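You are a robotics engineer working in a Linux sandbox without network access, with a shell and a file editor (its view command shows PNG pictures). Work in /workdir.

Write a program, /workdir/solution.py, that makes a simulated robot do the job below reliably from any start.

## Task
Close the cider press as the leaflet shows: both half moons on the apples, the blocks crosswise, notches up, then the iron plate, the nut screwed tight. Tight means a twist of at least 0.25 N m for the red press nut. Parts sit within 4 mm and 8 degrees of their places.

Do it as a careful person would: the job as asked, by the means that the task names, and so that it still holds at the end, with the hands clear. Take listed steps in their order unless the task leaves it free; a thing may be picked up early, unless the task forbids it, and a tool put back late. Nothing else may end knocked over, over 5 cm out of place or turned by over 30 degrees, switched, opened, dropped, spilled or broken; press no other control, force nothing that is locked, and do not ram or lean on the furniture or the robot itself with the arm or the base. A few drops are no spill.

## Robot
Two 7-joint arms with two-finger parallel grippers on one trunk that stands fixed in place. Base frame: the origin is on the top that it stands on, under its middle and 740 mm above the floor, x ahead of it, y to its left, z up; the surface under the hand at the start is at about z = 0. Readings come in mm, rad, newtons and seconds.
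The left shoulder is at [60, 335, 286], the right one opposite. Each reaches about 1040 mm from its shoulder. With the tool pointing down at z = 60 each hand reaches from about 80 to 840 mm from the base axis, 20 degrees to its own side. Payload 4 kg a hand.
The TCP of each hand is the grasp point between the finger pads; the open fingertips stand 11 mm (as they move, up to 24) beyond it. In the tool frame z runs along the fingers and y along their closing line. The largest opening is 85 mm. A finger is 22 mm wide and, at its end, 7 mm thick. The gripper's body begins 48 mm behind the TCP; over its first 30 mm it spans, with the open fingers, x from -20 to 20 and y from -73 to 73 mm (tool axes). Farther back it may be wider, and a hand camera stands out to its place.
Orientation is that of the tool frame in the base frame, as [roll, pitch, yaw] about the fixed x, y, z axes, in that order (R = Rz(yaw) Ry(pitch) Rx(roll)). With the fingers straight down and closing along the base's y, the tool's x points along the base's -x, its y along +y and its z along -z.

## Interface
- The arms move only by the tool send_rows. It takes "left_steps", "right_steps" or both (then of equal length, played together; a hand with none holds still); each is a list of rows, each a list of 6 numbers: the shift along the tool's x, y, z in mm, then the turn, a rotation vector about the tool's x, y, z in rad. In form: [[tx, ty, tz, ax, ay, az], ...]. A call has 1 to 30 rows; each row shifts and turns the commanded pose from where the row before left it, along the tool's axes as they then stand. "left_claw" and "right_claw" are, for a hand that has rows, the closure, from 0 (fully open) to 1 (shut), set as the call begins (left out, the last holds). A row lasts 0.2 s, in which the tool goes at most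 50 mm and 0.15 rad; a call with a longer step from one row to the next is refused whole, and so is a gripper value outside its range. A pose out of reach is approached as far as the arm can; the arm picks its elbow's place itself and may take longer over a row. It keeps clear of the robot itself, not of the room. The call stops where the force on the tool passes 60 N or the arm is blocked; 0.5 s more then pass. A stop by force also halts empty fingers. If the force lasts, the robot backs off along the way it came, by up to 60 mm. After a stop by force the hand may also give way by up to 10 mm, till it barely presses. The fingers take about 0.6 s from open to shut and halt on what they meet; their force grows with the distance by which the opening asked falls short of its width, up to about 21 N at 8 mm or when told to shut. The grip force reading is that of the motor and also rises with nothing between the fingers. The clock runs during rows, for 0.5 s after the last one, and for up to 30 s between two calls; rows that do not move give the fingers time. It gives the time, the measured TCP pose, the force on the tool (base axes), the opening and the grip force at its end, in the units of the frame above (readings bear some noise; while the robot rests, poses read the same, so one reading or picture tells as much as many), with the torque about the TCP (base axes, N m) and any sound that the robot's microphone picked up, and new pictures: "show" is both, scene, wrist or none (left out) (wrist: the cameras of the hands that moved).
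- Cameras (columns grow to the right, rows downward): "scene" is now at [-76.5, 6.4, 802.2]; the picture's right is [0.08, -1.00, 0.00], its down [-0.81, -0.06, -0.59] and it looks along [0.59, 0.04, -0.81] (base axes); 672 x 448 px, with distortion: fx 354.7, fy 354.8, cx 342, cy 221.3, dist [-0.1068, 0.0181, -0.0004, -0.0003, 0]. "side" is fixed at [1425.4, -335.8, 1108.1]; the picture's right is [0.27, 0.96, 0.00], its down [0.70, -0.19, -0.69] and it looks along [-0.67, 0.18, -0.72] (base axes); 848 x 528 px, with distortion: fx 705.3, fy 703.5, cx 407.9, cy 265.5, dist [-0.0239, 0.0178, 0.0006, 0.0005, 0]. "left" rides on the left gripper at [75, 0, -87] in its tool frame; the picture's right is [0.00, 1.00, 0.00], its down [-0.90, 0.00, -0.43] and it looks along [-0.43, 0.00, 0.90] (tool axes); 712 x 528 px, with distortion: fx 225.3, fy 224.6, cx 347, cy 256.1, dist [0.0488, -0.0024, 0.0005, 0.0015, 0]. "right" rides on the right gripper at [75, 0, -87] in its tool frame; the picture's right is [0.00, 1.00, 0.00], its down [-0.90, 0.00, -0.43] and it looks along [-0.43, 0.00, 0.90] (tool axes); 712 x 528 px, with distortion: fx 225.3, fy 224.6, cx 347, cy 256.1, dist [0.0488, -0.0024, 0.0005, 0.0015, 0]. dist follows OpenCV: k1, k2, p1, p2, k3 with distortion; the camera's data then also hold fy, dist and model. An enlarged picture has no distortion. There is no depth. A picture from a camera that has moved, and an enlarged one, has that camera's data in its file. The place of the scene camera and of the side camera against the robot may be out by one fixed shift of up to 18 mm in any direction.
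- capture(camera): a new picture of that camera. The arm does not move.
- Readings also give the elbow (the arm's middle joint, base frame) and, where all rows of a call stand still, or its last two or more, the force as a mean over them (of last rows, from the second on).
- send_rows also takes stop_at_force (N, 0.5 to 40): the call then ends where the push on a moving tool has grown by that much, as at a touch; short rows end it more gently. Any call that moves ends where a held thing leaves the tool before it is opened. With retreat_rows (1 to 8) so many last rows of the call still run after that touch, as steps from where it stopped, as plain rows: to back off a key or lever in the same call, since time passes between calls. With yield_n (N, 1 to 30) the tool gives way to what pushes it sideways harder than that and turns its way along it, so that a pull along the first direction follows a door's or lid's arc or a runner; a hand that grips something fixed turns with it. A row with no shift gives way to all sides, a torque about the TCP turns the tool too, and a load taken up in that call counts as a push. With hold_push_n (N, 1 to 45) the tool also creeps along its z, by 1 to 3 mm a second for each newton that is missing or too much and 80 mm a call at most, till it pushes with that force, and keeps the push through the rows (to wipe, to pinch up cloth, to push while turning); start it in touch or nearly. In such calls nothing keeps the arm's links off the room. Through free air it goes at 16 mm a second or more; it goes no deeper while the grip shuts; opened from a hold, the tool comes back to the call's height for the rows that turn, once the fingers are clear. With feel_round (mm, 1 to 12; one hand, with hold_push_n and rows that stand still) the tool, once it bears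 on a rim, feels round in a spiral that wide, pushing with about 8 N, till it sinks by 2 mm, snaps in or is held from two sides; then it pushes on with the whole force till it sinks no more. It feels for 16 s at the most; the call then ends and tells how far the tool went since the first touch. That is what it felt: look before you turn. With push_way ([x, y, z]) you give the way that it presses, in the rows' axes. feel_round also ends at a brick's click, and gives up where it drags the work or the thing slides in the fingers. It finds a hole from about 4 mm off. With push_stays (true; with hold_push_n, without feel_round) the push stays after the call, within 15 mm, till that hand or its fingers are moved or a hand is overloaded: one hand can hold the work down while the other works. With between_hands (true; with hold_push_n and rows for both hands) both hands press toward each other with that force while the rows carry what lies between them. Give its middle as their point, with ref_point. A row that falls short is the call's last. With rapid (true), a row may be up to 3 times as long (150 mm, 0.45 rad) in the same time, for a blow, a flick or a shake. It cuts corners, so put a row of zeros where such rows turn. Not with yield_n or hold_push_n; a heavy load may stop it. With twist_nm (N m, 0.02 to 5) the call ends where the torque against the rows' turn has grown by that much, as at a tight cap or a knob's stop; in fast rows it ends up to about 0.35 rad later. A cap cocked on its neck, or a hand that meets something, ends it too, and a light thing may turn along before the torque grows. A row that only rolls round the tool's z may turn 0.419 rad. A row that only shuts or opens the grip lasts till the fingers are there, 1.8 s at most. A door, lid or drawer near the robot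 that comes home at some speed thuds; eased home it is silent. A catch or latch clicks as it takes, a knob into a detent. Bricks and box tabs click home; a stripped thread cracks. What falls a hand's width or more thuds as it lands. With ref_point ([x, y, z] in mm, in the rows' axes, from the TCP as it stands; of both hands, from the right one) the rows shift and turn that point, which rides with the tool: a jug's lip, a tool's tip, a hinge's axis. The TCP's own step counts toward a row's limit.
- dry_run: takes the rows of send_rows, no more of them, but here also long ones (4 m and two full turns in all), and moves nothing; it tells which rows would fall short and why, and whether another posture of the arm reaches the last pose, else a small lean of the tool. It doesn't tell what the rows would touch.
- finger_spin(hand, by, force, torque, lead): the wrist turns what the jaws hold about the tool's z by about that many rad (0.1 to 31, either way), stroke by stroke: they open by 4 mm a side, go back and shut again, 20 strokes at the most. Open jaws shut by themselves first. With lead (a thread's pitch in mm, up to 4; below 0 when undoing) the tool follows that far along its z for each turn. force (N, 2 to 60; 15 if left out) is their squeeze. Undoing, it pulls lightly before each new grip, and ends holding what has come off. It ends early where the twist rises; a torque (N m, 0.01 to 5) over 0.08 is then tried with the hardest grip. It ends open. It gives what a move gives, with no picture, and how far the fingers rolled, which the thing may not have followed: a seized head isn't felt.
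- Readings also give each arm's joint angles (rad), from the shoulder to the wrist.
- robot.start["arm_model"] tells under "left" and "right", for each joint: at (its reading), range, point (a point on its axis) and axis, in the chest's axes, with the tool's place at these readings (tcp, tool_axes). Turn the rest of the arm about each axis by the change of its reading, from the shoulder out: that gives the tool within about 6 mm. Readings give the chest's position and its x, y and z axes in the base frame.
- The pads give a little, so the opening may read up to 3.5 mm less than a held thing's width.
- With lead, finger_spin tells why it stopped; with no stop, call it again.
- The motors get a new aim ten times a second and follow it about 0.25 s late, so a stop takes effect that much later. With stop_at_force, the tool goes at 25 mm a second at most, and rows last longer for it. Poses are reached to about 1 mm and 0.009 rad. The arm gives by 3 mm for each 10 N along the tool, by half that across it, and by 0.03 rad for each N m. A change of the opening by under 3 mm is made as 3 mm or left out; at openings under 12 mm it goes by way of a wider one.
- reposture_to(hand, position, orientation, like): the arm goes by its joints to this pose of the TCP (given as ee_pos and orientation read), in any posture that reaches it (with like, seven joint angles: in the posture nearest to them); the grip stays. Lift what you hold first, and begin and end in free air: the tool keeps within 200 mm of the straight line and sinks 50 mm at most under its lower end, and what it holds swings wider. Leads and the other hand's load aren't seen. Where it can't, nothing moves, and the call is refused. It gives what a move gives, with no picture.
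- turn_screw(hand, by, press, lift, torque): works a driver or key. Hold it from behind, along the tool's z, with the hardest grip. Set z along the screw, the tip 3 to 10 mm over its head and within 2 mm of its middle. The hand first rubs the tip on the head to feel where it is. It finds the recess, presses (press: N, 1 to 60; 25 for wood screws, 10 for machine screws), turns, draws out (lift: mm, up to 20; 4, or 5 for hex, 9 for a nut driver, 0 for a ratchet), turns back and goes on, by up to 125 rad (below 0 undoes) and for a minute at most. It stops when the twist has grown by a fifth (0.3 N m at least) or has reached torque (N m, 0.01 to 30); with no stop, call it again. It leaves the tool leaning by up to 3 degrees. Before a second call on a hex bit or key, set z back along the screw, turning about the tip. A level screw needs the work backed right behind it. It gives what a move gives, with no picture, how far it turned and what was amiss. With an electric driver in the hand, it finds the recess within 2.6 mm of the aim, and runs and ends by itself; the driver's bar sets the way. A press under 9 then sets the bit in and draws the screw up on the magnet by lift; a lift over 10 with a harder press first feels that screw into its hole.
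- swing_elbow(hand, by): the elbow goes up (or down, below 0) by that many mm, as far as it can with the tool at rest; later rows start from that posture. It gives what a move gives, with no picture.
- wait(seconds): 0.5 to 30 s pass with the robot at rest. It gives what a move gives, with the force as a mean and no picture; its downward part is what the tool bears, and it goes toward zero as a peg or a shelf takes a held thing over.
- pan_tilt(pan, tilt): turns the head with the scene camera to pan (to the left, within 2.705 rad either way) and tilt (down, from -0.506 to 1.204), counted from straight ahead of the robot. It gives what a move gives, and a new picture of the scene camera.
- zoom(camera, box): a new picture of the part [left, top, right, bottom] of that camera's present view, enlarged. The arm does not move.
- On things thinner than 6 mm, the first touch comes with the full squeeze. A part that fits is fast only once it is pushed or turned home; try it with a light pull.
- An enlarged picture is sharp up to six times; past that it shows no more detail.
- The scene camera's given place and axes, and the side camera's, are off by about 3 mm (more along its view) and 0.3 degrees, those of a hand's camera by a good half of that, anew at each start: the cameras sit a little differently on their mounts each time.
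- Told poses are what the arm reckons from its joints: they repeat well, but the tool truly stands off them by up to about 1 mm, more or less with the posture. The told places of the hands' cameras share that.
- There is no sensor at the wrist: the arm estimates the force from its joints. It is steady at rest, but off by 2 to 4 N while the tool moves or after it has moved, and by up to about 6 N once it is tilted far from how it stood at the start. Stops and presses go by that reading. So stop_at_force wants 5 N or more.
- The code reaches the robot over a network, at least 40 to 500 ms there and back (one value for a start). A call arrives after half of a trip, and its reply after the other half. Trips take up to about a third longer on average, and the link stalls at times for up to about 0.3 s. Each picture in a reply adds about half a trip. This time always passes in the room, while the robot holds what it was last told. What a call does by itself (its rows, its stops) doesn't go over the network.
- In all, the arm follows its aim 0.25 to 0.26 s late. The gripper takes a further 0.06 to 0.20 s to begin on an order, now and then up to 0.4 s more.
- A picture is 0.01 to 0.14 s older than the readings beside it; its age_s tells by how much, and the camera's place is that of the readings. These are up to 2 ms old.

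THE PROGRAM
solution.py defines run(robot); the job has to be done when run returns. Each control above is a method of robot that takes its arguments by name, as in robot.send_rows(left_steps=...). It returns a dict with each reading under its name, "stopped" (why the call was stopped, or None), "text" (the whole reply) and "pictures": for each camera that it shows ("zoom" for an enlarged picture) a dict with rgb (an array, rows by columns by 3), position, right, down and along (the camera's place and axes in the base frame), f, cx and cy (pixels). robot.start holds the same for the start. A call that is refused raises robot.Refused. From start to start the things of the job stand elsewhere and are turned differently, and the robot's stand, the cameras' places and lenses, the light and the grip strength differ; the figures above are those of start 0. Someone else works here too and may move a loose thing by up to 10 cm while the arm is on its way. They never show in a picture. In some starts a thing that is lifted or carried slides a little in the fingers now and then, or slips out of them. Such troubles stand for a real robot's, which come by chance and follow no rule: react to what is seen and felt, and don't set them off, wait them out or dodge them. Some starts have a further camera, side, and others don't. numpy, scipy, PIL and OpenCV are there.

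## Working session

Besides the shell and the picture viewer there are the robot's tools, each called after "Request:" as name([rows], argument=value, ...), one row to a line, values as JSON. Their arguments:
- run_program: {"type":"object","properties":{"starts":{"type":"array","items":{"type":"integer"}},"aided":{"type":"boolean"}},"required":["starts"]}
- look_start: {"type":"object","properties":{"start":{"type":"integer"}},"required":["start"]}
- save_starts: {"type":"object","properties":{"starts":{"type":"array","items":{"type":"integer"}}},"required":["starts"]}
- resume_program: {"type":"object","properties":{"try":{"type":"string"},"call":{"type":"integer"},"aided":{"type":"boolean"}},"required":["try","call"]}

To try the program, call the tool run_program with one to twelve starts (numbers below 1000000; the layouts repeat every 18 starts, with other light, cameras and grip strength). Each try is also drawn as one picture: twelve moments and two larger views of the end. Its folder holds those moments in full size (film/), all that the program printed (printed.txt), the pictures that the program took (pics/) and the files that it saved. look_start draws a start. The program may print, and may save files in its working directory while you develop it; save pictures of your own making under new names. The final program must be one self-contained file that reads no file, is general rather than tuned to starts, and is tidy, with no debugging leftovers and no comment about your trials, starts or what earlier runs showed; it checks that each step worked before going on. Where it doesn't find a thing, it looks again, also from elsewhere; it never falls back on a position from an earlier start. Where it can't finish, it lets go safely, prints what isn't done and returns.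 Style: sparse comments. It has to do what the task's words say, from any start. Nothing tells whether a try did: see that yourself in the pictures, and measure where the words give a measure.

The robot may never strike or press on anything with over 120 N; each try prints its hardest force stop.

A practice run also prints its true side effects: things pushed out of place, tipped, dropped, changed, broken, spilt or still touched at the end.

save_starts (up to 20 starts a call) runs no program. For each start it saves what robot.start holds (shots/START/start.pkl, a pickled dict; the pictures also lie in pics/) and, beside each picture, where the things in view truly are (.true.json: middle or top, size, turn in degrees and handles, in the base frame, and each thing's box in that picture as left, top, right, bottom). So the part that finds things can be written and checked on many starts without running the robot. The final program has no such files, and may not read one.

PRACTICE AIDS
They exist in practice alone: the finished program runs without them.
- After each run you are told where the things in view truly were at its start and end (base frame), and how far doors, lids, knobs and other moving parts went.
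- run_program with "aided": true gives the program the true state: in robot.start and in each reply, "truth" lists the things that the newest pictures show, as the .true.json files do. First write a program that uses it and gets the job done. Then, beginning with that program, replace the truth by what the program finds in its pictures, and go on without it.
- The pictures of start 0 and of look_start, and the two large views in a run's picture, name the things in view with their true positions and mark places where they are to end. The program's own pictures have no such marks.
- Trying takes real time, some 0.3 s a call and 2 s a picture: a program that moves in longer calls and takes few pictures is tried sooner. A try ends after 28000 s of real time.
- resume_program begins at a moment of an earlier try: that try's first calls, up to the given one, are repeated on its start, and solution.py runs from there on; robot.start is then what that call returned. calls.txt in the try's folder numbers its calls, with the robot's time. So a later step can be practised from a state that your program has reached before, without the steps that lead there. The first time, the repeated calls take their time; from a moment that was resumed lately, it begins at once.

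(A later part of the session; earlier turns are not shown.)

Request:
run_program(starts=[0,4,5,6,7,8])

```text
start 0: the program ran to its end; ended at 1081 s after 611 calls; force stops 0; side effects: none; picture: runs/019_start0/film.png
truly, at the start (base frame, mm): cider press middle [436.0, -103.0, 135.0], turned 135.0 degrees; half moon plate middle [560.0, 34.0, 28.0], turned -35.0 degrees; half moon plate middle [434.0, 156.0, 28.0], turned -94.0 degrees; oak block middle [676.0, -82.0, 24.0], turned 135.0 degrees; oak block middle [637.0, -121.0, 24.0], turned 135.0 degrees; oak block middle [573.0, -205.0, 24.0], turned 3.0 degrees; oak block middle [771.0, -177.0, 24.0], turned 135.0 degrees; oak block middle [609.0, -288.0, 24.0], turned -126.0 degrees; oak block middle [728.0, -256.0, 24.0], turned 36.0 degrees; iron pressure plate middle [323.0, 49.0, 25.0], turned 29.0 degrees; red press nut middle [309.0, 284.0, 18.0], turned -165.0 degrees; press board middle [461.0, -78.0, 6.0], turned 135.0 degrees
truly, at the end (base frame, mm): cider press middle [435.0, -103.0, 135.0], turned 135.0 degrees; half moon plate middle [404.0, -135.0, 138.0], turned 135.0 degrees; half moon plate middle [455.0, -85.0, 137.0], turned -45.0 degrees; oak block middle [411.0, -92.0, 148.0], turned 44.0 degrees; oak block middle [448.0, -129.0, 148.0], turned 44.0 degrees; oak block middle [449.0, -93.0, 168.0], turned -46.0 degrees; oak block middle [412.0, -91.0, 188.0], turned 42.0 degrees; oak block middle [447.0, -129.0, 188.0], turned 42.0 degrees; oak block middle [411.0, -127.0, 168.0], turned 134.0 degrees; iron pressure plate middle [429.0, -110.0, 213.0], turned 28.0 degrees; red press nut middle [429.0, -110.0, 238.0], turned -79.0 degrees;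 leaflet middle [443.0, -528.0, 133.0], turned 149.0 degrees
Looking again: the block lies beside its seat
Looking again: the block is not where it was
The press is closed and its nut is tight.

start 4: the program ran to its end; ended at 1085 s after 590 calls; force stops 0; side effects: none; picture: runs/019_start4/film.png
truly, at the start (base frame, mm): cider press middle [505.0, -103.0, 135.0], turned 135.0 degrees; half moon plate middle [603.0, 84.0, 28.0], turned -49.0 degrees; half moon plate middle [456.0, 251.0, 25.0], turned -47.0 degrees; oak block middle [735.0, -50.0, 24.0], turned 177.0 degrees; oak block middle [648.0, -241.0, 24.0], turned 113.0 degrees; oak block middle [668.0, -159.0, 24.0], turned 135.0 degrees; oak block middle [902.0, -195.0, 21.0], turned -24.0 degrees; oak block middle [794.0, -139.0, 24.0], turned 60.0 degrees; oak block middle [710.0, -335.0, 24.0], turned -139.0 degrees; iron pressure plate middle [404.0, 65.0, 25.0], turned 135.0 degrees; red press nut middle [253.0, 156.0, 18.0], turned 64.0 degrees; leaflet middle [451.0, -481.0, 133.0], turned 131.0 degrees; press board middle [530.0, -78.0, 6.0], turned 135.0 degrees
truly, at the end (base frame, mm): cider press middle [505.0, -103.0, 135.0], turned 135.0 degrees; half moon plate middle [474.0, -134.0, 138.0], turned 135.0 degrees; half moon plate middle [524.0, -83.0, 137.0], turned -45.0 degrees; oak block middle [481.0, -91.0, 148.0], turned -136.0 degrees; oak block middle [518.0, -92.0, 168.0], turned 133.0 degrees; oak block middle [479.0, -127.0, 168.0], turned -47.0 degrees; oak block middle [516.0, -129.0, 188.0], turned 41.0 degrees; oak block middle [482.0, -90.0, 188.0], turned 42.0 degrees; oak block middle [516.0, -128.0, 148.0], turned 44.0 degrees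; iron pressure plate middle [500.0, -109.0, 213.0], turned -18.0 degrees; red press nut middle [499.0, -110.0, 238.0], turned 103.0 degrees; leaflet middle [451.0, -481.0, 133.0], turned 131.0 degrees
Looking again: the block lies beside its seat
The press is closed and its nut is tight.

start 5: the program ran to its end; ended at 946 s after 514 calls; force stops 0; side effects: none; picture: runs/019_start5/film.png
truly, at the start (base frame, mm): cider press middle [434.0, 270.0, 135.0], turned 90.0 degrees; half moon plate middle [614.0, 293.0, 28.0], turned 96.0 degrees; half moon plate middle [594.0, 541.0, 28.0], turned 90.0 degrees; oak block middle [620.0, 115.0, 24.0], turned 90.0 degrees; oak block middle [434.0, 113.0, 24.0], turned 5.0 degrees; oak block middle [386.0, 38.0, 24.0], turned -155.0 degrees; oak block middle [607.0, -80.0, 23.0], turned 94.0 degrees; oak block middle [538.0, 73.0, 24.0], turned 111.0 degrees; oak block middle [437.0, -85.0, 22.0], turned 146.0 degrees; iron pressure plate middle [466.0, 545.0, 25.0], turned -102.0 degrees; red press nut middle [490.0, 664.0, 12.0], turned -139.0 degrees; leaflet middle [179.0, 24.0, 133.0], turned 91.0 degrees; press board middle [470.0, 270.0, 6.0], turned 90.0 degrees
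truly, at the end (base frame, mm): cider press middle [435.0, 270.0, 135.0], turned 90.0 degrees; half moon plate middle [390.0, 270.0, 137.0], turned 90.0 degrees; half moon plate middle [462.0, 270.0, 137.0], turned -90.0 degrees; oak block middle [425.0, 296.0, 148.0], turned 0.0 degrees; oak block middle [398.0, 270.0, 168.0], turned 89.0 degrees; oak block middle [424.0, 244.0, 148.0], turned -180.0 degrees; oak block middle [425.0, 244.0, 188.0], turned -179.0 degrees; oak block middle [450.0, 270.0, 168.0], turned 90.0 degrees; oak block middle [425.0, 296.0, 188.0], turned -179.0 degrees; iron pressure plate middle [426.0, 270.0, 213.0], turned -102.0 degrees; red press nut middle [425.0, 270.0, 238.0], turned 43.0 degrees
The press is closed and its nut is tight.

start 6: the program ran to its end; ended at 1538 s after 788 calls; force stops 0; side effects: none; picture: runs/019_start6/film.png
truly, at the start (base frame, mm): cider press middle [509.0, -108.0, 135.0], turned 134.0 degrees; half moon plate middle [552.0, 78.0, 28.0], turned 134.0 degrees; half moon plate middle [437.0, 198.0, 28.0], turned 134.0 degrees; oak block middle [750.0, -91.0, 24.0], turned 134.0 degrees; oak block middle [761.0, -281.0, 24.0], turned -66.0 degrees; oak block middle [671.0, -168.0, 24.0], turned 134.0 degrees; oak block middle [882.0, -164.0, 12.0], turned 135.0 degrees; oak block middle [803.0, -226.0, 24.0], turned 134.0 degrees; oak block middle [614.0, -239.0, 24.0], turned 98.0 degrees; iron pressure plate middle [293.0, 32.0, 25.0], turned 114.0 degrees; red press nut middle [296.0, 197.0, 13.0], turned 111.0 degrees; press board middle [535.0, -83.0, 6.0], turned 134.0 degrees; leaflet middle [418.0, -513.0, 133.0], turned 128.0 degrees
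truly, at the end (base frame, mm): cider press middle [510.0, -108.0, 135.0], turned 134.0 degrees; half moon plate middle [477.0, -139.0, 138.0], turned 134.0 degrees; half moon plate middle [528.0, -90.0, 137.0], turned -46.0 degrees; oak block middle [522.0, -97.0, 168.0], turned 135.0 degrees; oak block middle [484.0, -96.0, 148.0], turned 43.0 degrees; oak block middle [521.0, -133.0, 148.0], turned 44.0 degrees; oak block middle [486.0, -96.0, 188.0], turned -137.0 degrees; oak block middle [485.0, -133.0, 168.0], turned -45.0 degrees; oak block middle [521.0, -134.0, 188.0], turned 44.0 degrees; iron pressure plate middle [503.0, -113.0, 213.0], turned 118.0 degrees; red press nut middle [503.0, -114.0, 238.0], turned -78.0 degrees; leaflet middle [418.0, -513.0, 133.0], turned 128.0 degrees
Looking again: the moon is not where it was
Looking again: the left arm did not arrive: stopped in row 14 (left hand): the held thing left the tool; the commanded pose is now the measured one
Looking again: the right arm finds no clear way
Looking again: the plate met something on its way down
The press is closed and its nut is tight.

start 7: the program ran to its end; ended at 1026 s after 570 calls; force stops 0; side effects: none; picture: runs/019_start7/film.png
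truly, at the start (base frame, mm): cider press middle [436.0, -31.0, 135.0], turned 133.0 degrees; half moon plate middle [482.0, 154.0, 28.0], turned 133.0 degrees; half moon plate middle [370.0, 277.0, 28.0], turned 133.0 degrees; oak block middle [670.0, -14.0, 24.0], turned -152.0 degrees; oak block middle [703.0, -126.0, 24.0], turned -64.0 degrees; oak block middle [554.0, -138.0, 24.0], turned -126.0 degrees; oak block middle [791.0, -92.0, 20.0], turned 150.0 degrees; oak block middle [664.0, -286.0, 24.0], turned -48.0 degrees; oak block middle [555.0, -236.0, 24.0], turned -169.0 degrees; iron pressure plate middle [318.0, 133.0, 25.0], turned -106.0 degrees; red press nut middle [206.0, 224.0, 24.0], turned -101.0 degrees; press board middle [462.0, -7.0, 6.0], turned 133.0 degrees; leaflet middle [453.0, -452.0, 133.0], turned 131.0 degrees
truly, at the end (base frame, mm): cider press middle [436.0, -31.0, 135.0], turned 133.0 degrees; half moon plate middle [402.0, -61.0, 137.0], turned 132.0 degrees; half moon plate middle [456.0, -13.0, 137.0], turned -47.0 degrees; oak block middle [447.0, -56.0, 148.0], turned -138.0 degrees; oak block middle [408.0, -53.0, 168.0], turned -48.0 degrees; oak block middle [448.0, -19.0, 168.0], turned 132.0 degrees; oak block middle [410.0, -17.0, 188.0], turned -140.0 degrees; oak block middle [412.0, -18.0, 148.0], turned -138.0 degrees; oak block middle [445.0, -55.0, 188.0], turned -140.0 degrees; iron pressure plate middle [428.0, -38.0, 213.0], turned 105.0 degrees; red press nut middle [429.0, -37.0, 238.0], turned 84.0 degrees; leaflet middle [453.0, -452.0, 133.0], turned 131.0 degrees
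Looking again: the block lies beside its seat
The press is closed and its nut is tight.

start 8: the program ran to its end; ended at 1783 s after 722 calls; force stops 0; side effects: none; picture: runs/019_start8/film.png
truly, at the start (base frame, mm): cider press middle [484.0, 170.0, 135.0], turned 90.0 degrees; half moon plate middle [644.0, 275.0, 28.0], turned 90.0 degrees; half moon plate middle [675.0, 439.0, 28.0], turned -99.0 degrees; oak block middle [656.0, -2.0, 24.0], turned -64.0 degrees; oak block middle [475.0, -6.0, 24.0], turned 56.0 degrees; oak block middle [560.0, 15.0, 24.0], turned 90.0 degrees; oak block middle [659.0, -178.0, 24.0], turned 85.0 degrees; oak block middle [615.0, -119.0, 24.0], turned 90.0 degrees; oak block middle [512.0, -136.0, 24.0], turned 36.0 degrees; iron pressure plate middle [498.0, 352.0, 25.0], turned 125.0 degrees; red press nut middle [513.0, 512.0, 24.0], turned 69.0 degrees; press board middle [520.0, 170.0, 6.0], turned 90.0 degrees; leaflet middle [199.0, -59.0, 133.0], turned 93.0 degrees
truly, at the end (base frame, mm): cider press middle [485.0, 170.0, 135.0], turned 90.0 degrees; half moon plate middle [439.0, 170.0, 137.0], turned 90.0 degrees; half moon plate middle [511.0, 171.0, 137.0], turned -90.0 degrees; oak block middle [501.0, 170.0, 168.0], turned 90.0 degrees; oak block middle [475.0, 145.0, 188.0], turned -2.0 degrees; oak block middle [475.0, 144.0, 148.0], turned 0.0 degrees; oak block middle [475.0, 197.0, 188.0], turned 178.0 degrees; oak block middle [474.0, 196.0, 148.0], turned 0.0 degrees; oak block middle [449.0, 171.0, 168.0], turned -90.0 degrees; iron pressure plate middle [475.0, 170.0, 213.0], turned 125.0 degrees; red press nut middle [475.0, 170.0, 238.0], turned -148.0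 degrees
Looking again: the block met something on its way down
Looking again: the block did not come up
Looking again: no grip brings a block to its place
Looking again: the block is not where it was
The press is closed and its nut is tight.
```

```bash
cd /workdir; ./lg 019_start4 | grep -E "PLACED|TROUBLE|survey|stack|^[0-9]+ [A-Z]" | cut -c1-150 | head -50; ./lg 019_start8 | grep -E -B7 -A3 "TROUBLE" | cut -c1-190
```

```text
0 START 
93 survey 0 [('b', 0.69, 6), ('p', 0.66, 0), ('b', 0.62, 2), ('b', 0.59, 4), ('b', 0.57, 2), ('b', 0.56, 1), ('b', 0.53, 16), ('m', 0.53, 21), ('n', 0
93 MOON left True cost 0.88 area 352 [603.84  83.29  25.2 ] tilt 1 lean 1/0
171   PLACED 0.67 <-0.4 -0.3 -0.4 | 0.1 0.2 -0.4>
171 MOON left True cost 1.24 area 352 [455.71 251.73  23.63] tilt 21 lean 21/0
217   PLACED 0.66 <-0.5 1.0 -0.4 | -0.0 -0.2 -0.1>
217 BLOCK right True cost 3.55 area 180 [ 711.15 -335.31   22.59] tilt 2 lean 2/0
281   PLACED 0.56 <-0.4 0.7 0.7 | -0.7 -2.5 -0.6>
281 BLOCK right True cost 3.26 area 180 [736.06 -49.56  23.91] tilt 2 lean 2/0
329   PLACED 0.59 <0.3 0.4 -0.1 | -0.1 0.3 0.4>
329 BLOCK right True cost 1.37 area 332 [ 669.54 -159.28   25.18] tilt 4 lean 4/0
380   PLACED 0.59 <-0.8 -0.7 1.0 | -4.7 -2.5 0.2>
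380 TROUBLE the block lies beside its seat
388   stack block 0.55 <0.3 -0.2 0.0 | -0.0 0.1 -0.0>
388   stack block 0.65 <-0.1 0.2 0.1 | -0.0 -0.1 0.2>
418 survey 5 [('b', 0.68, 6), ('p', 0.67, 1), ('b', 0.54, 1), ('n', 0.52, 22), ('b', 0.44, 17)] rest [('b', 0.55), ('b', 0.49), ('b', 0.56)]
418 BLOCK right True cost 1.68 area 332 [ 650.18 -239.61   27.  ] tilt 6 lean 6/0
469   PLACED 0.59 <-0.4 -0.4 -0.0 | 0.1 -0.2 0.2>
469 BLOCK right True cost 1.78 area 316 [ 796.78 -138.1    24.41] tilt 1 lean 16/15
512   PLACED 0.53 <-0.1 0.2 -0.2 | -0.0 0.0 -0.3>
512 BLOCK left False cost 9.82 area 236 [ 906.64 -193.23   18.66] tilt 17 lean 55/60
560 BLOCK right True cost 1.72 area 332 [ 688.88 -238.03   24.  ] tilt 0 lean 0/0
617   PLACED 0.56 <-0.6 0.1 0.1 | -0.0 -0.2 -0.1>
617 PLATE right True cost 1.34 area 224 [404.77  65.26  24.78] tilt 1 lean 1/0
666   PLACED 0.62 <0.3 0.2 -0.0 | -0.2 0.1 0.1>
666 NUT right False cost 3.81 area 216 [253.09 156.67  16.4 ] tilt 22 lean 15/15
709 NUT right True cost 1.14 area 252 [317.72  97.92  24.  ] tilt 0 lean 0/0
756   PLACED 0.63 <-0.8 -0.5 0.6 | 0.1 -0.2 0.2>
1085 END True 10
285   locate 0.59 <-0.1 0.4 -0.1 | 4.7 0.1 0.3> gap -1.8
296   at None <-0.2 0.6 -0.6 | -0.3 -0.1 -0.1> [2.  0.6 0.1]
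298   shut 24.40 33.1 [2.  0.7 0.1]
302   hold 0.52 <-0.3 -0.2 0.6 | 0.1 0.3 -0.2> gap 24.40
309   hold 0.54 <-0.1 0.1 0.5 | 0.2 0.3 0.2> gap 24.40
314   hold 0.54 <0.0 0.1 -0.0 | 0.3 -0.1 -0.1> gap 24.40
319   down 4.50 row 7 (left hand): FORCE <-0.3 -0.1 -11.1 | 0.1 0.0 -0.1> [ 3.1 -0.3  0. ]
320 TROUBLE the block met something on its way down
329   hold 0.57 <0.2 -0.0 -0.1 | 0.1 -0.5 0.1> gap 24.00
336   down 0.50 None <0.2 0.7 -1.1 | 0.3 0.1 0.2> [ 1.7 -0.7  2.2]
346 press [474.5  170.36  -0.54] 0.63 <474.6 169.7 -1.3 | -0.0 0.0 0.1>
--
451   down 4.00 None <-0.4 -0.6 0.4 | -0.0 0.0 -0.3> [2.  0.3 0.7]
457   PLACED 0.57 <-0.2 0.5 0.2 | -0.1 -0.3 0.8>
457 BLOCK left True cost 3.56 area 180 [626.81  92.15  23.01] tilt 3 lean 3/0
473   locate 0.48 <-0.3 0.3 1.9 | 4.4 -2.0 0.5> gap 0.0
483   locate 0.50 <0.1 -0.7 0.7 | -4.7 -1.9 -0.2> gap -1.4
492   at None <-0.2 0.7 -0.3 | 0.3 0.2 -0.1> [1.4 1.  1.5]
494   shut 24.40 33.6 [1.5 1.  1.7]
496 TROUBLE the block did not come up
496 LOST block [-116.82 -169.22   90.93]
501 press [474.83 170.26  -0.33] 0.62 <474.7 170.3 -0.8 | 0.0 0.0 0.1>
505   stack block 0.49 <0.2 -0.1 -0.0 | -0.0 -0.1 0.0>
--
828 CHANGED
828 BLOCK left False cost 9.62 area 372 [462.02 -20.02  62.38] tilt 166 lean 47/30
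836   locate 0.39 <5.9 -2.0 -12.4 | -3.0 23.8 -1.7> gap 22.9
836 CHANGED
836 BLOCK right False cost 8.54 area 372 [460.94 -22.91  75.9 ] tilt 143 lean 23/30
855   locate 0.56 <-32.2 -0.3 3.4 | -2.1 -4.2 -1.5> gap 3.9
855 CHANGED
855 TROUBLE no grip brings a block to its place
870 press [474.98 169.99  -0.28] 0.62 <474.8 169.9 -1.0 | -0.0 0.0 0.1>
874   stack block 0.45 <-0.0 -0.0 0.0 | 0.0 0.1 0.1>
874   stack block 0.47 <0.0 -0.0 -0.1 | 0.0 -0.1 -0.1>
--
969   hold 0.60 <-0.0 -0.2 0.4 | -0.1 -0.1 -0.2> gap 24.00
976   hold 0.59 <0.0 -0.0 -0.0 | 0.0 -0.8 -0.0> gap 24.00
981   hold 0.57 <-0.1 0.1 0.2 | -0.1 0.6 0.0> gap 24.00
987   down 0.50 None <-0.4 -0.1 -0.6 | 0.0 0.3 -0.1> [ 4.2 -0.4  3.4]
993   PLACED 0.59 <-0.4 -0.2 0.1 | 0.0 -0.3 -0.2>
993 BLOCK right False cost 11.91 area 316 [730.13 -72.63  24.96] tilt 151 lean 39/60
1010   locate 0.32 <3.3 -0.4 6.4 | 3.1 1.0 -0.0> gap 1.8
1010 TROUBLE the block is not where it was
1021     lagged [3.52 0.27]
1028 press [474.74 170.11  -0.35] 0.60 <475.0 169.8 -1.2 | -0.0 -0.0 0.1>
1031   stack block 0.49 <0.3 -0.7 0.1 | 0.1 -0.1 0.1>
```

```bash
cd /workdir && wc -l src/* && cat src/a_base.py src/b_shapes.py
```

```text
  158 src/a_base.py
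  215 src/b_shapes.py
  148 src/c_vision.py
  327 src/d_motion.py
  232 src/e_plan.py
  239 src/f_find.py
  263 src/g_job.py
  345 src/h_job.py
 1927 total
"""Close the cider press: half moons, three crossed layers of blocks, iron plate, nut.

Lengths are in mm, poses are 4x4 matrices in the robot's base frame.
"""
import contextlib
import functools
import itertools

import cv2
import numpy as np
from scipy.spatial import ConvexHull
from scipy.spatial.transform import Rotation

HANDS = ("left", "right")
UP = np.array([0.0, 0.0, 1.0])


class Trouble(Exception):
    """A step did not work out."""


# ---------------------------------------------------------------- poses

def unit(v):
    v = np.asarray(v, float)
    return v / np.maximum(np.linalg.norm(v, axis=-1, keepdims=True), 1e-9)


def pose(rot=None, at=(0, 0, 0)):
    m = np.eye(4)
    if rot is not None:
        m[:3, :3] = rot
    m[:3, 3] = at
    return m


def shift(x=0.0, y=0.0, z=0.0):
    return pose(at=(x, y, z))


def turn(axis, degrees):
    return pose(Rotation.from_euler(axis, degrees, degrees=True).as_matrix())


def inv(m):
    return pose(m[:3, :3].T, -m[:3, :3].T @ m[:3, 3])


def apply(m, points):
    return np.asarray(points, float) @ m[:3, :3].T + m[:3, 3]


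def rotvec(m):
    return Rotation.from_matrix(m[:3, :3]).as_rotvec()


def nudged(m, step):
    """m shifted by step[:3] and turned about its own origin by step[3:], in the outer axes."""
    return pose(Rotation.from_rotvec(step[3:]).as_matrix() @ m[:3, :3], m[:3, 3] + step[:3])


def apart(a, b):
    """Distance and angle in degrees between two poses."""
    return np.linalg.norm(a[:3, 3] - b[:3, 3]), np.degrees(np.linalg.norm(rotvec(inv(a) @ b)))


def heading(m, axis=0):
    return np.degrees(np.arctan2(m[1, axis], m[0, axis]))


def tilt(m):
    return np.degrees(np.arccos(np.clip(m[2, 2], -1, 1)))


def wrap(degrees, period=360.0):
    return (degrees + period / 2) % period - period / 2


def tool_down(head, lean=0.0):
    """Fingers down, camera side facing `head`, the wrist leaning `lean` degrees that way."""
    return turn("z", head) @ turn("y", lean) @ turn("x", 180)


# ---------------------------------------------------------------- kinematics

class Chain:
    """A seven-joint arm with a shoulder, an elbow and a wrist."""

    def __init__(self, model, chest):
        self.low, self.high = np.array(model["range"]).T
        self.points = apply(chest, model["point"])
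        self.axes = unit(model["axis"]) @ chest[:3, :3].T
        axes = Rotation.from_matrix(np.array(model["tool_axes"]).T).as_matrix()
        self.tool = chest @ pose(axes, model["tcp"])
        self.tool, self.points, self.axes = (v[0] for v in self.forward(-np.array([model["at"]])))
        self.sign = np.sign(self.axes[:, 1] + self.axes[:, 2])
        self.shoulder = self.points[1]
        self.upper, self.fore, self.hand = np.diff([*self.points[[1, 3, 5], 2], self.tool[2, 3]])

    def forward(self, q):
        """Tool poses, joint points and joint axes for rows of joint angles."""
        rot, at = np.tile(np.eye(3), (len(q), 1, 1)), np.zeros((len(q), 3))
        points, axes = [], []
        for j, (point, axis) in enumerate(zip(self.points, self.axes)):
            points.append(rot @ point + at)
            axes.append(rot @ axis)
            rot = rot @ Rotation.from_rotvec(q[:, j, None] * axis).as_matrix()
            at = points[-1] - rot @ point
        out = np.tile(np.eye(4), (len(q), 1, 1))
        out[:, :3, :3], out[:, :3, 3] = rot, at
        return out @ self.tool, np.stack(points, 1), np.stack(axes, 1)

    def follow(self, q, goal, steps=4):
        """Joint angles near q that reach the goal pose, and whether they do."""
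        for _ in range(steps + 1):
            tool, points, axes = self.forward(q)
            spin = Rotation.from_matrix(goal[:3, :3] @ tool[:, :3, :3].transpose(0, 2, 1))
            miss = np.hstack([(goal[:3, 3] - tool[:, :3, 3]) / 300, spin.as_rotvec()])
            there = np.abs(miss).max(1) < 1e-3
            if there.all():
                break
            jac = np.dstack([np.cross(axes, tool[:, None, :3, 3] - points) / 300, axes])
            normal = jac.transpose(0, 2, 1) @ jac + 1e-4 * np.eye(6)
            q = q + np.clip((jac @ np.linalg.solve(normal, miss[..., None]))[..., 0], -0.4, 0.4)
        return q, there

    def slack(self, q):
        """How far the nearest joint is from its end."""
        return np.minimum(q - self.low, self.high - q).min(-1)

    def postures(self, goal, swings=np.radians(np.arange(-80, 81, 10))):
        """Postures with a raised elbow that put the tool at the goal."""
        line = goal[:3, 3] - self.hand * goal[:3, 2] - self.shoulder
        span = np.linalg.norm(line)
        if not 260 < span < self.upper + self.fore - 2:
            return np.zeros((0, 7))
        line = line / span
        along = (span ** 2 + self.upper ** 2 - self.fore ** 2) / (2 * span)
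        top = unit(UP - line * line[2])
        out = np.cos(swings)[:, None] * top + np.sin(swings)[:, None] * np.cross(line, top)
        elbow = along * line + np.sqrt(self.upper ** 2 - along ** 2) * out
        hinge = np.cross(out, line)
        upper, fore = (np.dstack([np.cross(hinge, z), hinge, z])
                       for z in (unit(elbow), unit(span * line - elbow)))
        bend = np.arccos((upper[:, :, 2] * fore[:, :, 2]).sum(1))[:, None]
        wrist = fore.transpose(0, 2, 1) @ goal[:3, :3] @ self.tool[:3, :3].T
        q = np.vstack([np.hstack([a, bend, b]) for a in self.ball(upper) for b in self.ball(wrist)])
        q, there = self.follow(wrap(q * self.sign, 2 * np.pi), goal)
        return q[there & (self.slack(q) > 0)]

    @staticmethod
    def ball(rot):
        """Both sets of z, y, z angles of the rotations."""
        angles = np.c_[np.arctan2(rot[:, 1, 2], rot[:, 0, 2]), np.arccos(np.clip(rot[:, 2, 2], -1, 1)),
                       np.arctan2(rot[:, 2, 1], -rot[:, 2, 0])]
        return angles, angles * (1, -1, 1) + (np.pi, 0, np.pi)


# ---------------------------------------------------------------- shapes

def box(x, y, z):
    return np.array(list(itertools.product(x, y, z)), float)


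def ring(radius, z, x=0.0, count=24):
    a = np.linspace(0, 2 * np.pi, count, endpoint=False)
    return np.c_[x + radius * np.cos(a), radius * np.sin(a), np.full(count, float(z))]


def drum(radius, z0, z1, x=0.0, count=24):
    return np.vstack([ring(radius, z0, x, count), ring(radius, z1, x, count)])


def level(outline, z):
    return np.c_[outline, np.full(len(outline), float(z))]


class Shape:
    """A body made of convex solids, with the edges that a picture can show of it."""

    def __init__(self, spacing=2.5):
        self.spacing = spacing
        self.hulls, self.rods = [], []
        self.points, self.tangents = np.zeros((0, 3)), np.zeros((0, 3))
        self.skin = np.zeros((0, 3))

    def middle(self):
        return (self.skin.min(0) + self.skin.max(0)) / 2

    def solid(self, corners, grain=7.0):
        hull = ConvexHull(corners)
        planes = np.unique(hull.equations.round(4), axis=0)
        self.hulls.append((planes, corners[hull.vertices]))
        if grain:
            skin = [corners[hull.vertices]]
            for a, b, c in corners[hull.simplices]:
                n = int(max(map(np.linalg.norm, (a - b, b - c, c - a))) / grain) + 1
                i, j = np.triu_indices(n + 1)
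                skin.append((np.outer(i, a) + np.outer(j - i, b) + np.outer(n - j, c)) / n)
            skin = np.vstack(skin)
            first = np.unique((skin / grain).round(), axis=0, return_index=True)[1]
            self.skin = np.vstack([self.skin, corners[hull.vertices], skin[first]])

    def edge(self, line, closed=False):
        line = np.array([*line, line[0]] if closed else line, float)
        for a, b in zip(line, line[1:]):
            n = max(1, int(np.linalg.norm(b - a) / self.spacing))
            self.points = np.vstack([self.points, a + np.outer((np.arange(n) + 0.5) / n, b - a)])
            self.tangents = np.vstack([self.tangents, np.tile(unit(b - a), (n, 1))])

    def circle(self, radius, z, x=0.0):
        rim = ring(radius, z, x, int(2 * np.pi * radius / self.spacing) + 4)
        self.points = np.vstack([self.points, rim])
        self.tangents = np.vstack([self.tangents, unit(np.cross(UP, rim - (x, 0, z)))])

    def prism(self, bottom, top, foot=True, upright=True):
        self.solid(np.vstack([bottom, top]))
        self.edge(top, closed=True)
        if foot:
            self.edge(bottom, closed=True)
        if upright:
            for pair in zip(bottom, top):
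                self.edge(pair)

    def rod(self, a, b, radius):
        a, b = np.array(a, float), np.array(b, float)
        n = int(np.linalg.norm(b - a) / self.spacing)
        self.rods.append((a + np.outer((np.arange(n) + 0.5) / n, b - a), unit(b - a), radius))

    def edges(self, eye):
        """Edge points and their directions, with the outlines of round parts as seen from eye."""
        points, tangents = [self.points], [self.tangents]
        for axis, way, radius in self.rods:
            aside = radius * unit(np.cross(way, eye - axis))
            points += [axis + aside, axis - aside]
            tangents.append(np.tile(way, (2 * len(axis), 1)))
        return np.vstack(points), np.vstack(tangents)

    def contains(self, points):
        return np.any([(points @ planes[:, :3].T + planes[:, 3]).max(1) < 0 for planes, _ in self.hulls], axis=0)

    def hides(self, points, eye, margin=-0.4):
        hidden = np.zeros(len(points), bool)
        for planes, _ in self.hulls:
            far = planes[:, :3] @ eye + planes[:, 3] - margin
            if far.max() < 8:
                continue
            near = points @ planes[:, :3].T + planes[:, 3] - margin
            cross = near / np.where(np.abs(near - far) < 1e-9, 1e-9, near - far)
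            enter = np.where(near > 0, np.where(far > 0, 2, cross), 0).max(1)
            leave = np.where((near <= 0) & (far > 0), cross, 1).min(1)
            hidden |= enter < leave
        return hidden


def rectangle(x0, x1, y0, y1):
    return np.array([(x0, y0), (x1, y0), (x1, y1), (x0, y1)], float)


def block_shape():
    s = Shape()
    half = [(11.7, 12), (13.2, 8), (38.8, 8), (40.3, 12), (52, 12), (52, -12)]
    profile = [(-x, z) for x, z in half[::-1]] + half
    for y in (-12, 12):
        s.edge([(x, y, z) for x, z in profile], closed=True)
    for x, z in profile:
        s.edge([(x, -12, z), (x, 12, z)])
    s.solid(box((-52, 52), (-12, 12), (-12, 8)))
    for x in ((-52, -40.3), (-11.7, 11.7), (40.3, 52)):
        s.solid(box(x, (-12, 12), (0, 12)))
    return s


def moon_shape():
    """Origin under the centre of the arc, the round side toward +y."""
    s = Shape()
    a = np.linspace(np.arcsin(4 / 68), np.pi - np.arcsin(4 / 68), 37)
    arc = 68.2 * np.c_[np.cos(a), np.sin(a)]
    notch = [(-11, 4), (-11, 7.2), (-7, 11), (7, 11), (11, 7.2), (11, 4)]
    for z in (0, 13):
        s.edge(level([*arc, *notch], z), closed=True)
    for x, y in (arc[0], arc[-1], notch[0], notch[-1]):
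        s.edge([(x, y, 0), (x, y, 13)])
    wing = np.array([*arc[arc[:, 0] > 11], (11, 4)])
    for outline in (wing, wing * (-1, 1), np.array([*arc[arc[:, 1] > 11], (-66, 11), (66, 11)])):
        s.solid(np.vstack([level(outline, 0), level(outline, 13)]))
    knob = rectangle(-12.1, 12.1, 20.8, 54.6)
    s.prism(level(knob, 12.9), level(knob, 31))
    for side in (-1, 1):
        s.prism(level(rectangle(38.7, 46, 8, 40.3) * (side, 1), 12.9),
                level(rectangle(40.7, 46, 8, 40.3) * (side, 1), 18), upright=False)
    return s


def plate_shape():
    s = Shape()
    s.solid(drum(45, 0, 8))
    s.solid(drum(18, 4, 26))
    for radius, z in ((45, 0), (45, 8), (18, 8), (18, 26), (9, 26)):
        s.circle(radius, z)
    s.rod((0, 0, 8), (0, 0, 26), 18)
    return s


def nut_shape():
    s = Shape(2.0)
    s.solid(drum(18, 0, 24))
    for radius, z in ((18, 0), (18, 24), (8.5, 24)):
        s.circle(radius, z)
    s.rod((0, 0, 0), (0, 0, 24), 18)
    for side in (-1, 1):
        s.solid(apply(shift(z=15) @ turn("y", 90 * side), drum(4.3, 10, 45, count=8)))
        s.rod((19 * side, 0, 15), (41 * side, 0, 15), 4.3)
        s.solid(np.vstack([drum(7.8, 11.5, 18.5, 49 * side, 12), drum(3.6, 7, 23, 49 * side, 12)]))
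        for radius, z in ((7.8, 11.5), (7.8, 18.5), (3.6, 23)):
            s.circle(radius, z, 49 * side)
    return s


BOARD_TOP, PULP, RIM, THREAD, SPINDLE_TOP = 12.0, 123.0, 140.0, 236.5, 257.0
BOARD = rectangle(-345, 345, -215, 125)


def press_shape():
    """Origin on the table under the spindle, the spout toward -y, the guide ribs along x."""
    s = Shape(4.0)
    for k in range(20):
        stave = [apply(turn("z", 18 * k), level(rectangle(70, 80, -9, 9), z)) for z in (45, RIM)]
        s.prism(*stave, foot=False, upright=False)
    for side in (-1, 1):
        s.solid(box((60 * side, 70 * side), (-3, 3), (PULP, RIM)))
    s.solid(drum(70, 45, PULP))
    s.solid(drum(104, 12, 52))
    s.solid(box((-8, 8), (-132, -90), (25, 48)))
    s.solid(np.vstack([drum(8, PULP, SPINDLE_TOP - 5, count=12), ring(5, SPINDLE_TOP, count=12)]))
    s.rod((0, 0, 150), (0, 0, SPINDLE_TOP - 6), 8)
    s.circle(5, SPINDLE_TOP)
    return s


def fingertip(gap):
    """How far the fingertips stand beyond the TCP."""
    return np.interp(gap, (0, 23, 36, 47, 65, 85), (23.4, 23.1, 22.0, 20.4, 16.8, 11))


@functools.lru_cache(None)
def hand_shape(gap):
    s = Shape()
    y, tip = gap / 2, fingertip(gap)
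    knuckle, elbow = np.interp(gap, (0, 24, 47, 85), (60, 65, 67, 73)), tip - 100
    for side in (-1, 1):
        mirror = np.array([1, side, 1])
        s.solid(box((-11, 11), (y, y + 6.5), (tip - 38, tip)) * mirror, 4.0)
        s.solid(box((-7, 7), (y + 6, y + 13), (tip - 42, tip - 6.5)) * mirror, 5.0)
        s.solid(np.vstack([box((-17, 17), (y, y + 14), (tip - 38,)),
                           box((-20, 20), (5, 20), (-85,))]) * mirror)
        s.solid(np.vstack([box((-14, 14), (y + 10, y + 30), (tip - 44,)),
                           box((-14, 14), (knuckle - 25, knuckle), (elbow - 3, elbow + 12))]) * mirror)
    s.solid(np.vstack([box((-16, 16), (-22, 22), (-49,)), box((-16, 16), (-42, 42), (-80, -102))]))
    s.solid(drum(39, -200, -100, count=16), 10.0)
    s.solid(box((-55, -30), (-18, 18), (-121, -83)))
    lens = [(64, -94), (87, -83), (98, -105), (76, -116)]
    for outline, half in ((lens, 14), ([(37, -127), (37, -116), (72, -102), (75, -112)], 8)):
        s.solid(np.array([(x, side * half, z) for x, z in outline for side in (-1, 1)], float))
    s.solid(box((30, 77), (-47, 47), (-169, -138)), 10.0)
    return s


SHAPES = {"moon": moon_shape(), "block": block_shape(), "plate": plate_shape(), "nut": nut_shape(),
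          "press": press_shape()}
```

```bash
cd /workdir && cat src/g_job.py
```

```text
# ---------------------------------------------------------------- keeping track

class Changed(Trouble):
    """A part lies otherwise than was thought, and is now known better."""


class Bench:
    """What is known about the things on the table, and the looking that keeps it true."""

    def __init__(self, robot):
        readings = dict(robot.start)
        self.arms = [Arm(name, robot, readings) for name in HANDS]
        self.arms[0].other, self.arms[1].other = self.arms[::-1]
        self.press = self.board = self.held = self.lost_at = None
        self.loose, self.stack, self.mirages, self.failures = [], [], [], []

    def planner(self):
        if self.board is None:
            return Planner(self.arms, [(SHAPES["unknown"], np.eye(4))], [], [])
        fixed = [(SHAPES["press"], self.press), (SHAPES["board"], self.board), (SHAPES["leaflet"], self.board)]
        return Planner(self.arms, fixed + [p.body for p in self.stack], self.loose, self.failures)

    def room(self):
        return self.planner().room(self.held)

    def bodies(self, without=None):
        return [(SHAPES["press"], self.press)] + [p.body for p in self.stack + self.loose if p is not without]

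    def on_press(self, part):
        return np.hypot(*(part.middle - self.press[:3, 3])[:2]) < 110 and part.middle[2] > 100

    def park(self, arm):
        if not arm.parked:
            arm.travel(shift(400, arm.side * 560, 420) @ tool_down(0), self.room())
            arm.unwind()
            arm.parked = True

    def use(self, arm):
        self.park(arm.other)
        arm.parked = False

    def go_over(self, target, distance, arms=None, **choices):
        """Bring a hand's camera over the target. Returns that arm, or None if neither gets there."""
        for arm in arms or self.nearest_arms(target):
            goal = arm.viewpoint(target, distance, self.room(), **choices)
            if goal is not None:
                self.use(arm)
                arm.travel(goal, self.room(), 60)
                return arm
        return None

    def nearest_arms(self, target):
        return sorted(self.arms, key=lambda arm: np.linalg.norm(arm.chain.shoulder - target) + 100 * arm.parked)

    # -- the press

    def press_sightings(self):
        """Places where the press may stand: where it was, seen from the head, seen from the hands."""
        if self.press is not None:
            yield self.press[:3, 3]
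        for pan in (0.1, 0.6, -0.5):
            yield from press_guesses(View(self.arms[0].call("pan_tilt", pan=pan, tilt=0.9)["pictures"]["scene"]))
        for y in (250, -200, 0):
            arm = self.go_over(np.array([500.0, y, RIM]), 400)
            if arm is not None:
                yield from press_guesses(arm.picture())

    def find_press(self):
        for place in self.press_sightings():
            top = place * (1, 1, 0) + RIM * UP
            arm = self.go_over(top, 290)
            if arm is not None:
                view = arm.picture(top, 190)
                seen = press_from_above(view, place)
                log('press', place, seen.share, seen.where); shot(view, [(SHAPES['press'], seen.where)], 'press')
                where = press_heading([view], seen.where) if seen.share > 0.35 else None
                if where is not None:
                    self.move_press(shift(*where[:2, 3]) @ turn("z", heading(where)))
                    return
        raise Trouble("the press was not found")

    def move_press(self, where):
        if self.board is None:
            self.board = where
        for part in self.stack + [p for p in self.loose if self.on_press(p) and p is not self.held]:
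            part.where = where @ inv(self.press) @ part.where
        self.press = where

    def fit_press(self, view, play):
        return fit(SHAPES["press"], self.press, [view], (play, play, play, 0.1, 0.1, 1),
                   (1.5 * play, play, 1.5, 1), self.bodies()[1:])

    def anchor(self, view):
        """Take the press to stand where this picture shows it."""
        seen = self.fit_press(view, 2.5)
        log('  press', seen.share, inv(self.press) @ seen.where)
        if seen.share < 0.3:
            shot(view, [(SHAPES['press'], seen.where)], 'nopress')
            raise Trouble("the press is not where it was")
        self.move_press(shift(*seen.where[:3, 3]) @ turn("z", heading(seen.where)))

    def calibrate(self, arm):
        """Find how the hand's camera sits on its mount from views of the press with the hand turned."""
        rows, sides = [np.c_[np.zeros((3, 2)), 0.1 * np.eye(3)]], [np.zeros(3)]
        top = apply(self.press, RIM * UP)
        for heads in ((0, 20, -20), (110, 130, 90), (-110, -130, -90)):
            if self.go_over(top, 240, [arm], heads=heads):
                seen = self.fit_press(arm.picture(top, 100), 5)
                log('  calib', seen.share, inv(self.press) @ seen.where)
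                if seen.share > 0.4:
                    rows.append(np.c_[np.eye(3)[:, :2], -arm.tool[:3, :3]])
                    sides.append(seen.where[:3, 3])
        if len(rows) > 1:
            solution = np.linalg.lstsq(np.vstack(rows), np.concatenate(sides), rcond=None)[0]
            log('  offset', arm.name, solution, np.abs(np.vstack(rows) @ solution - np.concatenate(sides)).max())
            arm.camera_offset = arm.camera_offset + solution[2:]
            self.move_press(shift(*solution[:2]) @ turn("z", heading(self.press)))
        arm.calibrated = True

    def look_from_above(self, target, distance):
        """Like go_over, with a camera that is calibrated."""
        for arm in self.nearest_arms(target):
            if not arm.calibrated:
                self.calibrate(arm)
            if self.go_over(target, distance, [arm]):
                return arm
        return None

    # -- the stack

    def misfit(self, part, seat):
        """Whether a part lies too far from a seat, which is given in the frame of the press."""
        off = inv(self.press @ seat) @ part.where
        way = apply(off, part.shape.middle) - part.shape.middle
        spin = {"moon": wrap(heading(off)), "block": wrap(heading(off), 180)}.get(part.kind, 0)
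        low, high = (-13, 4) if part.kind == "nut" else (-3, 2.2)
        return np.hypot(*way[:2]) > 3 or not low < way[2] < high or tilt(off) > 3.5 or abs(spin) > 5

    def open_seats(self):
        """The kind of part that comes next and its free seats; None if all are taken."""
        for kind, seats in LAYERS:
            free = [seat for seat in seats if all(p.seat is not seat for p in self.stack)]
            if free:
                return kind, free
        return None

    def admit(self):
        """Loose parts that lie on the next free seats join the stack."""
        for part in sorted(self.loose, key=lambda p: p.middle[2]):
            kind, seats = self.open_seats() or (None, [])
            for seat in seats:
                if part.kind == kind and not self.misfit(part, seat):
                    part.seat = seat
                    self.loose.remove(part)
                    self.stack.append(part)

    def check_stack(self, view):
        """Parts that have left their seats count as loose again, and so do those above them."""
        for part in self.stack[::-1]:
            others = self.bodies(part)
            if view.sees(part.skin, others).mean() < 0.6:
                continue
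            spins = range(-90, 90, 15) if part.kind == "nut" else (0,)
            seen = surest(fit(part.shape, part.where @ turn("z", spin), [view], (2, 2, 1, 1, 1, 4), (4, 2.5, 1.5, 1), others)
                          for spin in spins)
            log('  stack', part.kind, seen.share, inv(part.where) @ seen.where)
            if seen.share < 0.3 or self.misfit(Part(part.kind, seen.where), part.seat):
                shot(view, [(part.shape, seen.where)], 'unseated')
                gone = [p for p in self.stack if p is part or p.seat[2, 3] > part.seat[2, 3]]
                self.stack = [p for p in self.stack if p not in gone]
                self.loose += gone
                return False
        return True

    # -- the loose parts

    def wanted(self):
        return {kind: n - sum(p.kind == kind for p in self.stack) for kind, n in COUNTS.items()}

    def missing(self):
        return [kind for kind, n in self.wanted().items() if sum(p.kind == kind for p in self.loose) < n]

    def sights(self, target, distance, radius, offsets):
        """Enlarged pictures from above the target, each with a chart of what it shows."""
        arm = self.look_from_above(target, distance)
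        for offset in offsets if arm is not None else ():
            x, y, z = apply(inv(self.board), target) + (*offset, 0)
            chart = Chart(self.board, (x - radius, x + radius), (y - radius, y + radius), 2.0)
            yield arm.picture(apply(self.board, (x, y, z)), radius + 5), chart

    def board_sights(self, places):
        targets = [apply(self.board, (x, y, 20)) for x, y in places]
        for target in sorted(targets, key=lambda at: self.nearest_arms(at)[0].parked):
            yield from self.sights(target, 470, 180, itertools.product((-115, 115), repeat=2))

    def survey(self):
        """Find all parts that are not on their seats, from more places as long as one is missing."""
        found, sights, top = [], [], apply(self.press, RIM * UP)

        def choose(least):
            real = [(rating, part) for rating, part in found
                    if rating > 0.55 or all(overlap(part, mirage) < 0.5 for mirage in self.mirages)]
            self.loose = best_parts(real, self.wanted(), least)

        def look(view, chart):
            others = self.bodies()[:1 + len(self.stack)]
            for part in known:
                if view.sees(part.skin, others).mean() > 0.6:
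                    found.append(rated(part.kind, recognise(part.kind, [part.where], [view], others), view, others))
            new = parts_on_board(view, chart, others, [kind for kind, n in self.wanted().items() if n])
            shot(view, [p.body for _, p in new], 'tile')
            found.extend(new)
            sights.append((view, chart, (9, 34)))

        def look_closer():
            choose(SURE)
            while sights and self.missing():
                view, chart, floors = sights.pop()
                for kind in self.missing():
                    new = parts_anyhow(view, chart, floors, self.bodies() + [(SHAPES["board"], self.board)], kind)
                    log('  closer', kind, floors, [(round(float(r), 2), p.middle.round()) for r, p in new]); shot(view, [p.body for _, p in sorted(new, key=lambda f: -f[0])[:2]], 'closer')
                    found.extend(new)
                choose(SURE)

        into_press = []
        if self.stack or self.lost_at is not None:
            into_press = list(self.sights(top + 30 * UP, 260, 130, [(0, 0)]))
            while into_press and not self.check_stack(into_press[0][0]):
                pass
        known = list(self.loose)
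        for sight in itertools.chain(into_press, self.board_sights([(230, -70), (-230, -70)])):
            look(*sight)
        heights = sorted({PULP, RIM, *(20 * round(p.skin[:, 2].max() / 20) for p in self.stack[-3:])})
        sights.extend((view, chart, heights) for view, chart in into_press)
        choose(SURE)
        if self.missing() and self.lost_at is not None and np.hypot(*(self.lost_at - top)[:2]) > 60:
            for sight in self.sights(self.lost_at * (1, 1, 0) + 20 * UP, 330, 170, [(0, 0)]):
                look(*sight)
        look_closer()
        for places in ([(0, -200)], [(-330, -170)], [(330, -170)], [(-330, 60)], [(330, 60)], [(0, 130)]):
            if self.missing():
                for sight in self.board_sights(places):
                    look(*sight)
                look_closer()
        choose(SURE - 0.1)
        self.admit()
        self.lost_at = None
        log('survey', len(self.stack), [(p.kind[0], round(float(s), 2), round(tilt(p.where))) for s, p in sorted(found, key=lambda f: -f[0]) if p in self.loose], 'rest', [(p.kind[0], round(float(s), 2)) for s, p in found if s > .3 and all(overlap(p, q) < 0.1 for q in self.loose)])

    def locate(self, arm, part):
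        """Measure a part from close by."""
        view, others = arm.picture(part.middle, 85), self.bodies(part)
        seen = recognise(part.kind, [part.where], [view], others, 4)
        log('  locate', seen.share, inv(part.where) @ seen.where, 'gap %.1f' % hover_height(part.shape, seen.where, self.board)); shot(view, [(part.shape, seen.where)], 'locate')
        if seen.share < 0.38:
            self.mirages.append(Part(part.kind, part.where))
            raise Trouble(f"the {part.kind} is not where it was")
        distance, angle = apart(part.where @ shift(*part.shape.middle), seen.where @ shift(*part.shape.middle))
        part.where = seen.where
        if distance > 8 or angle > 8:
            raise Changed
```

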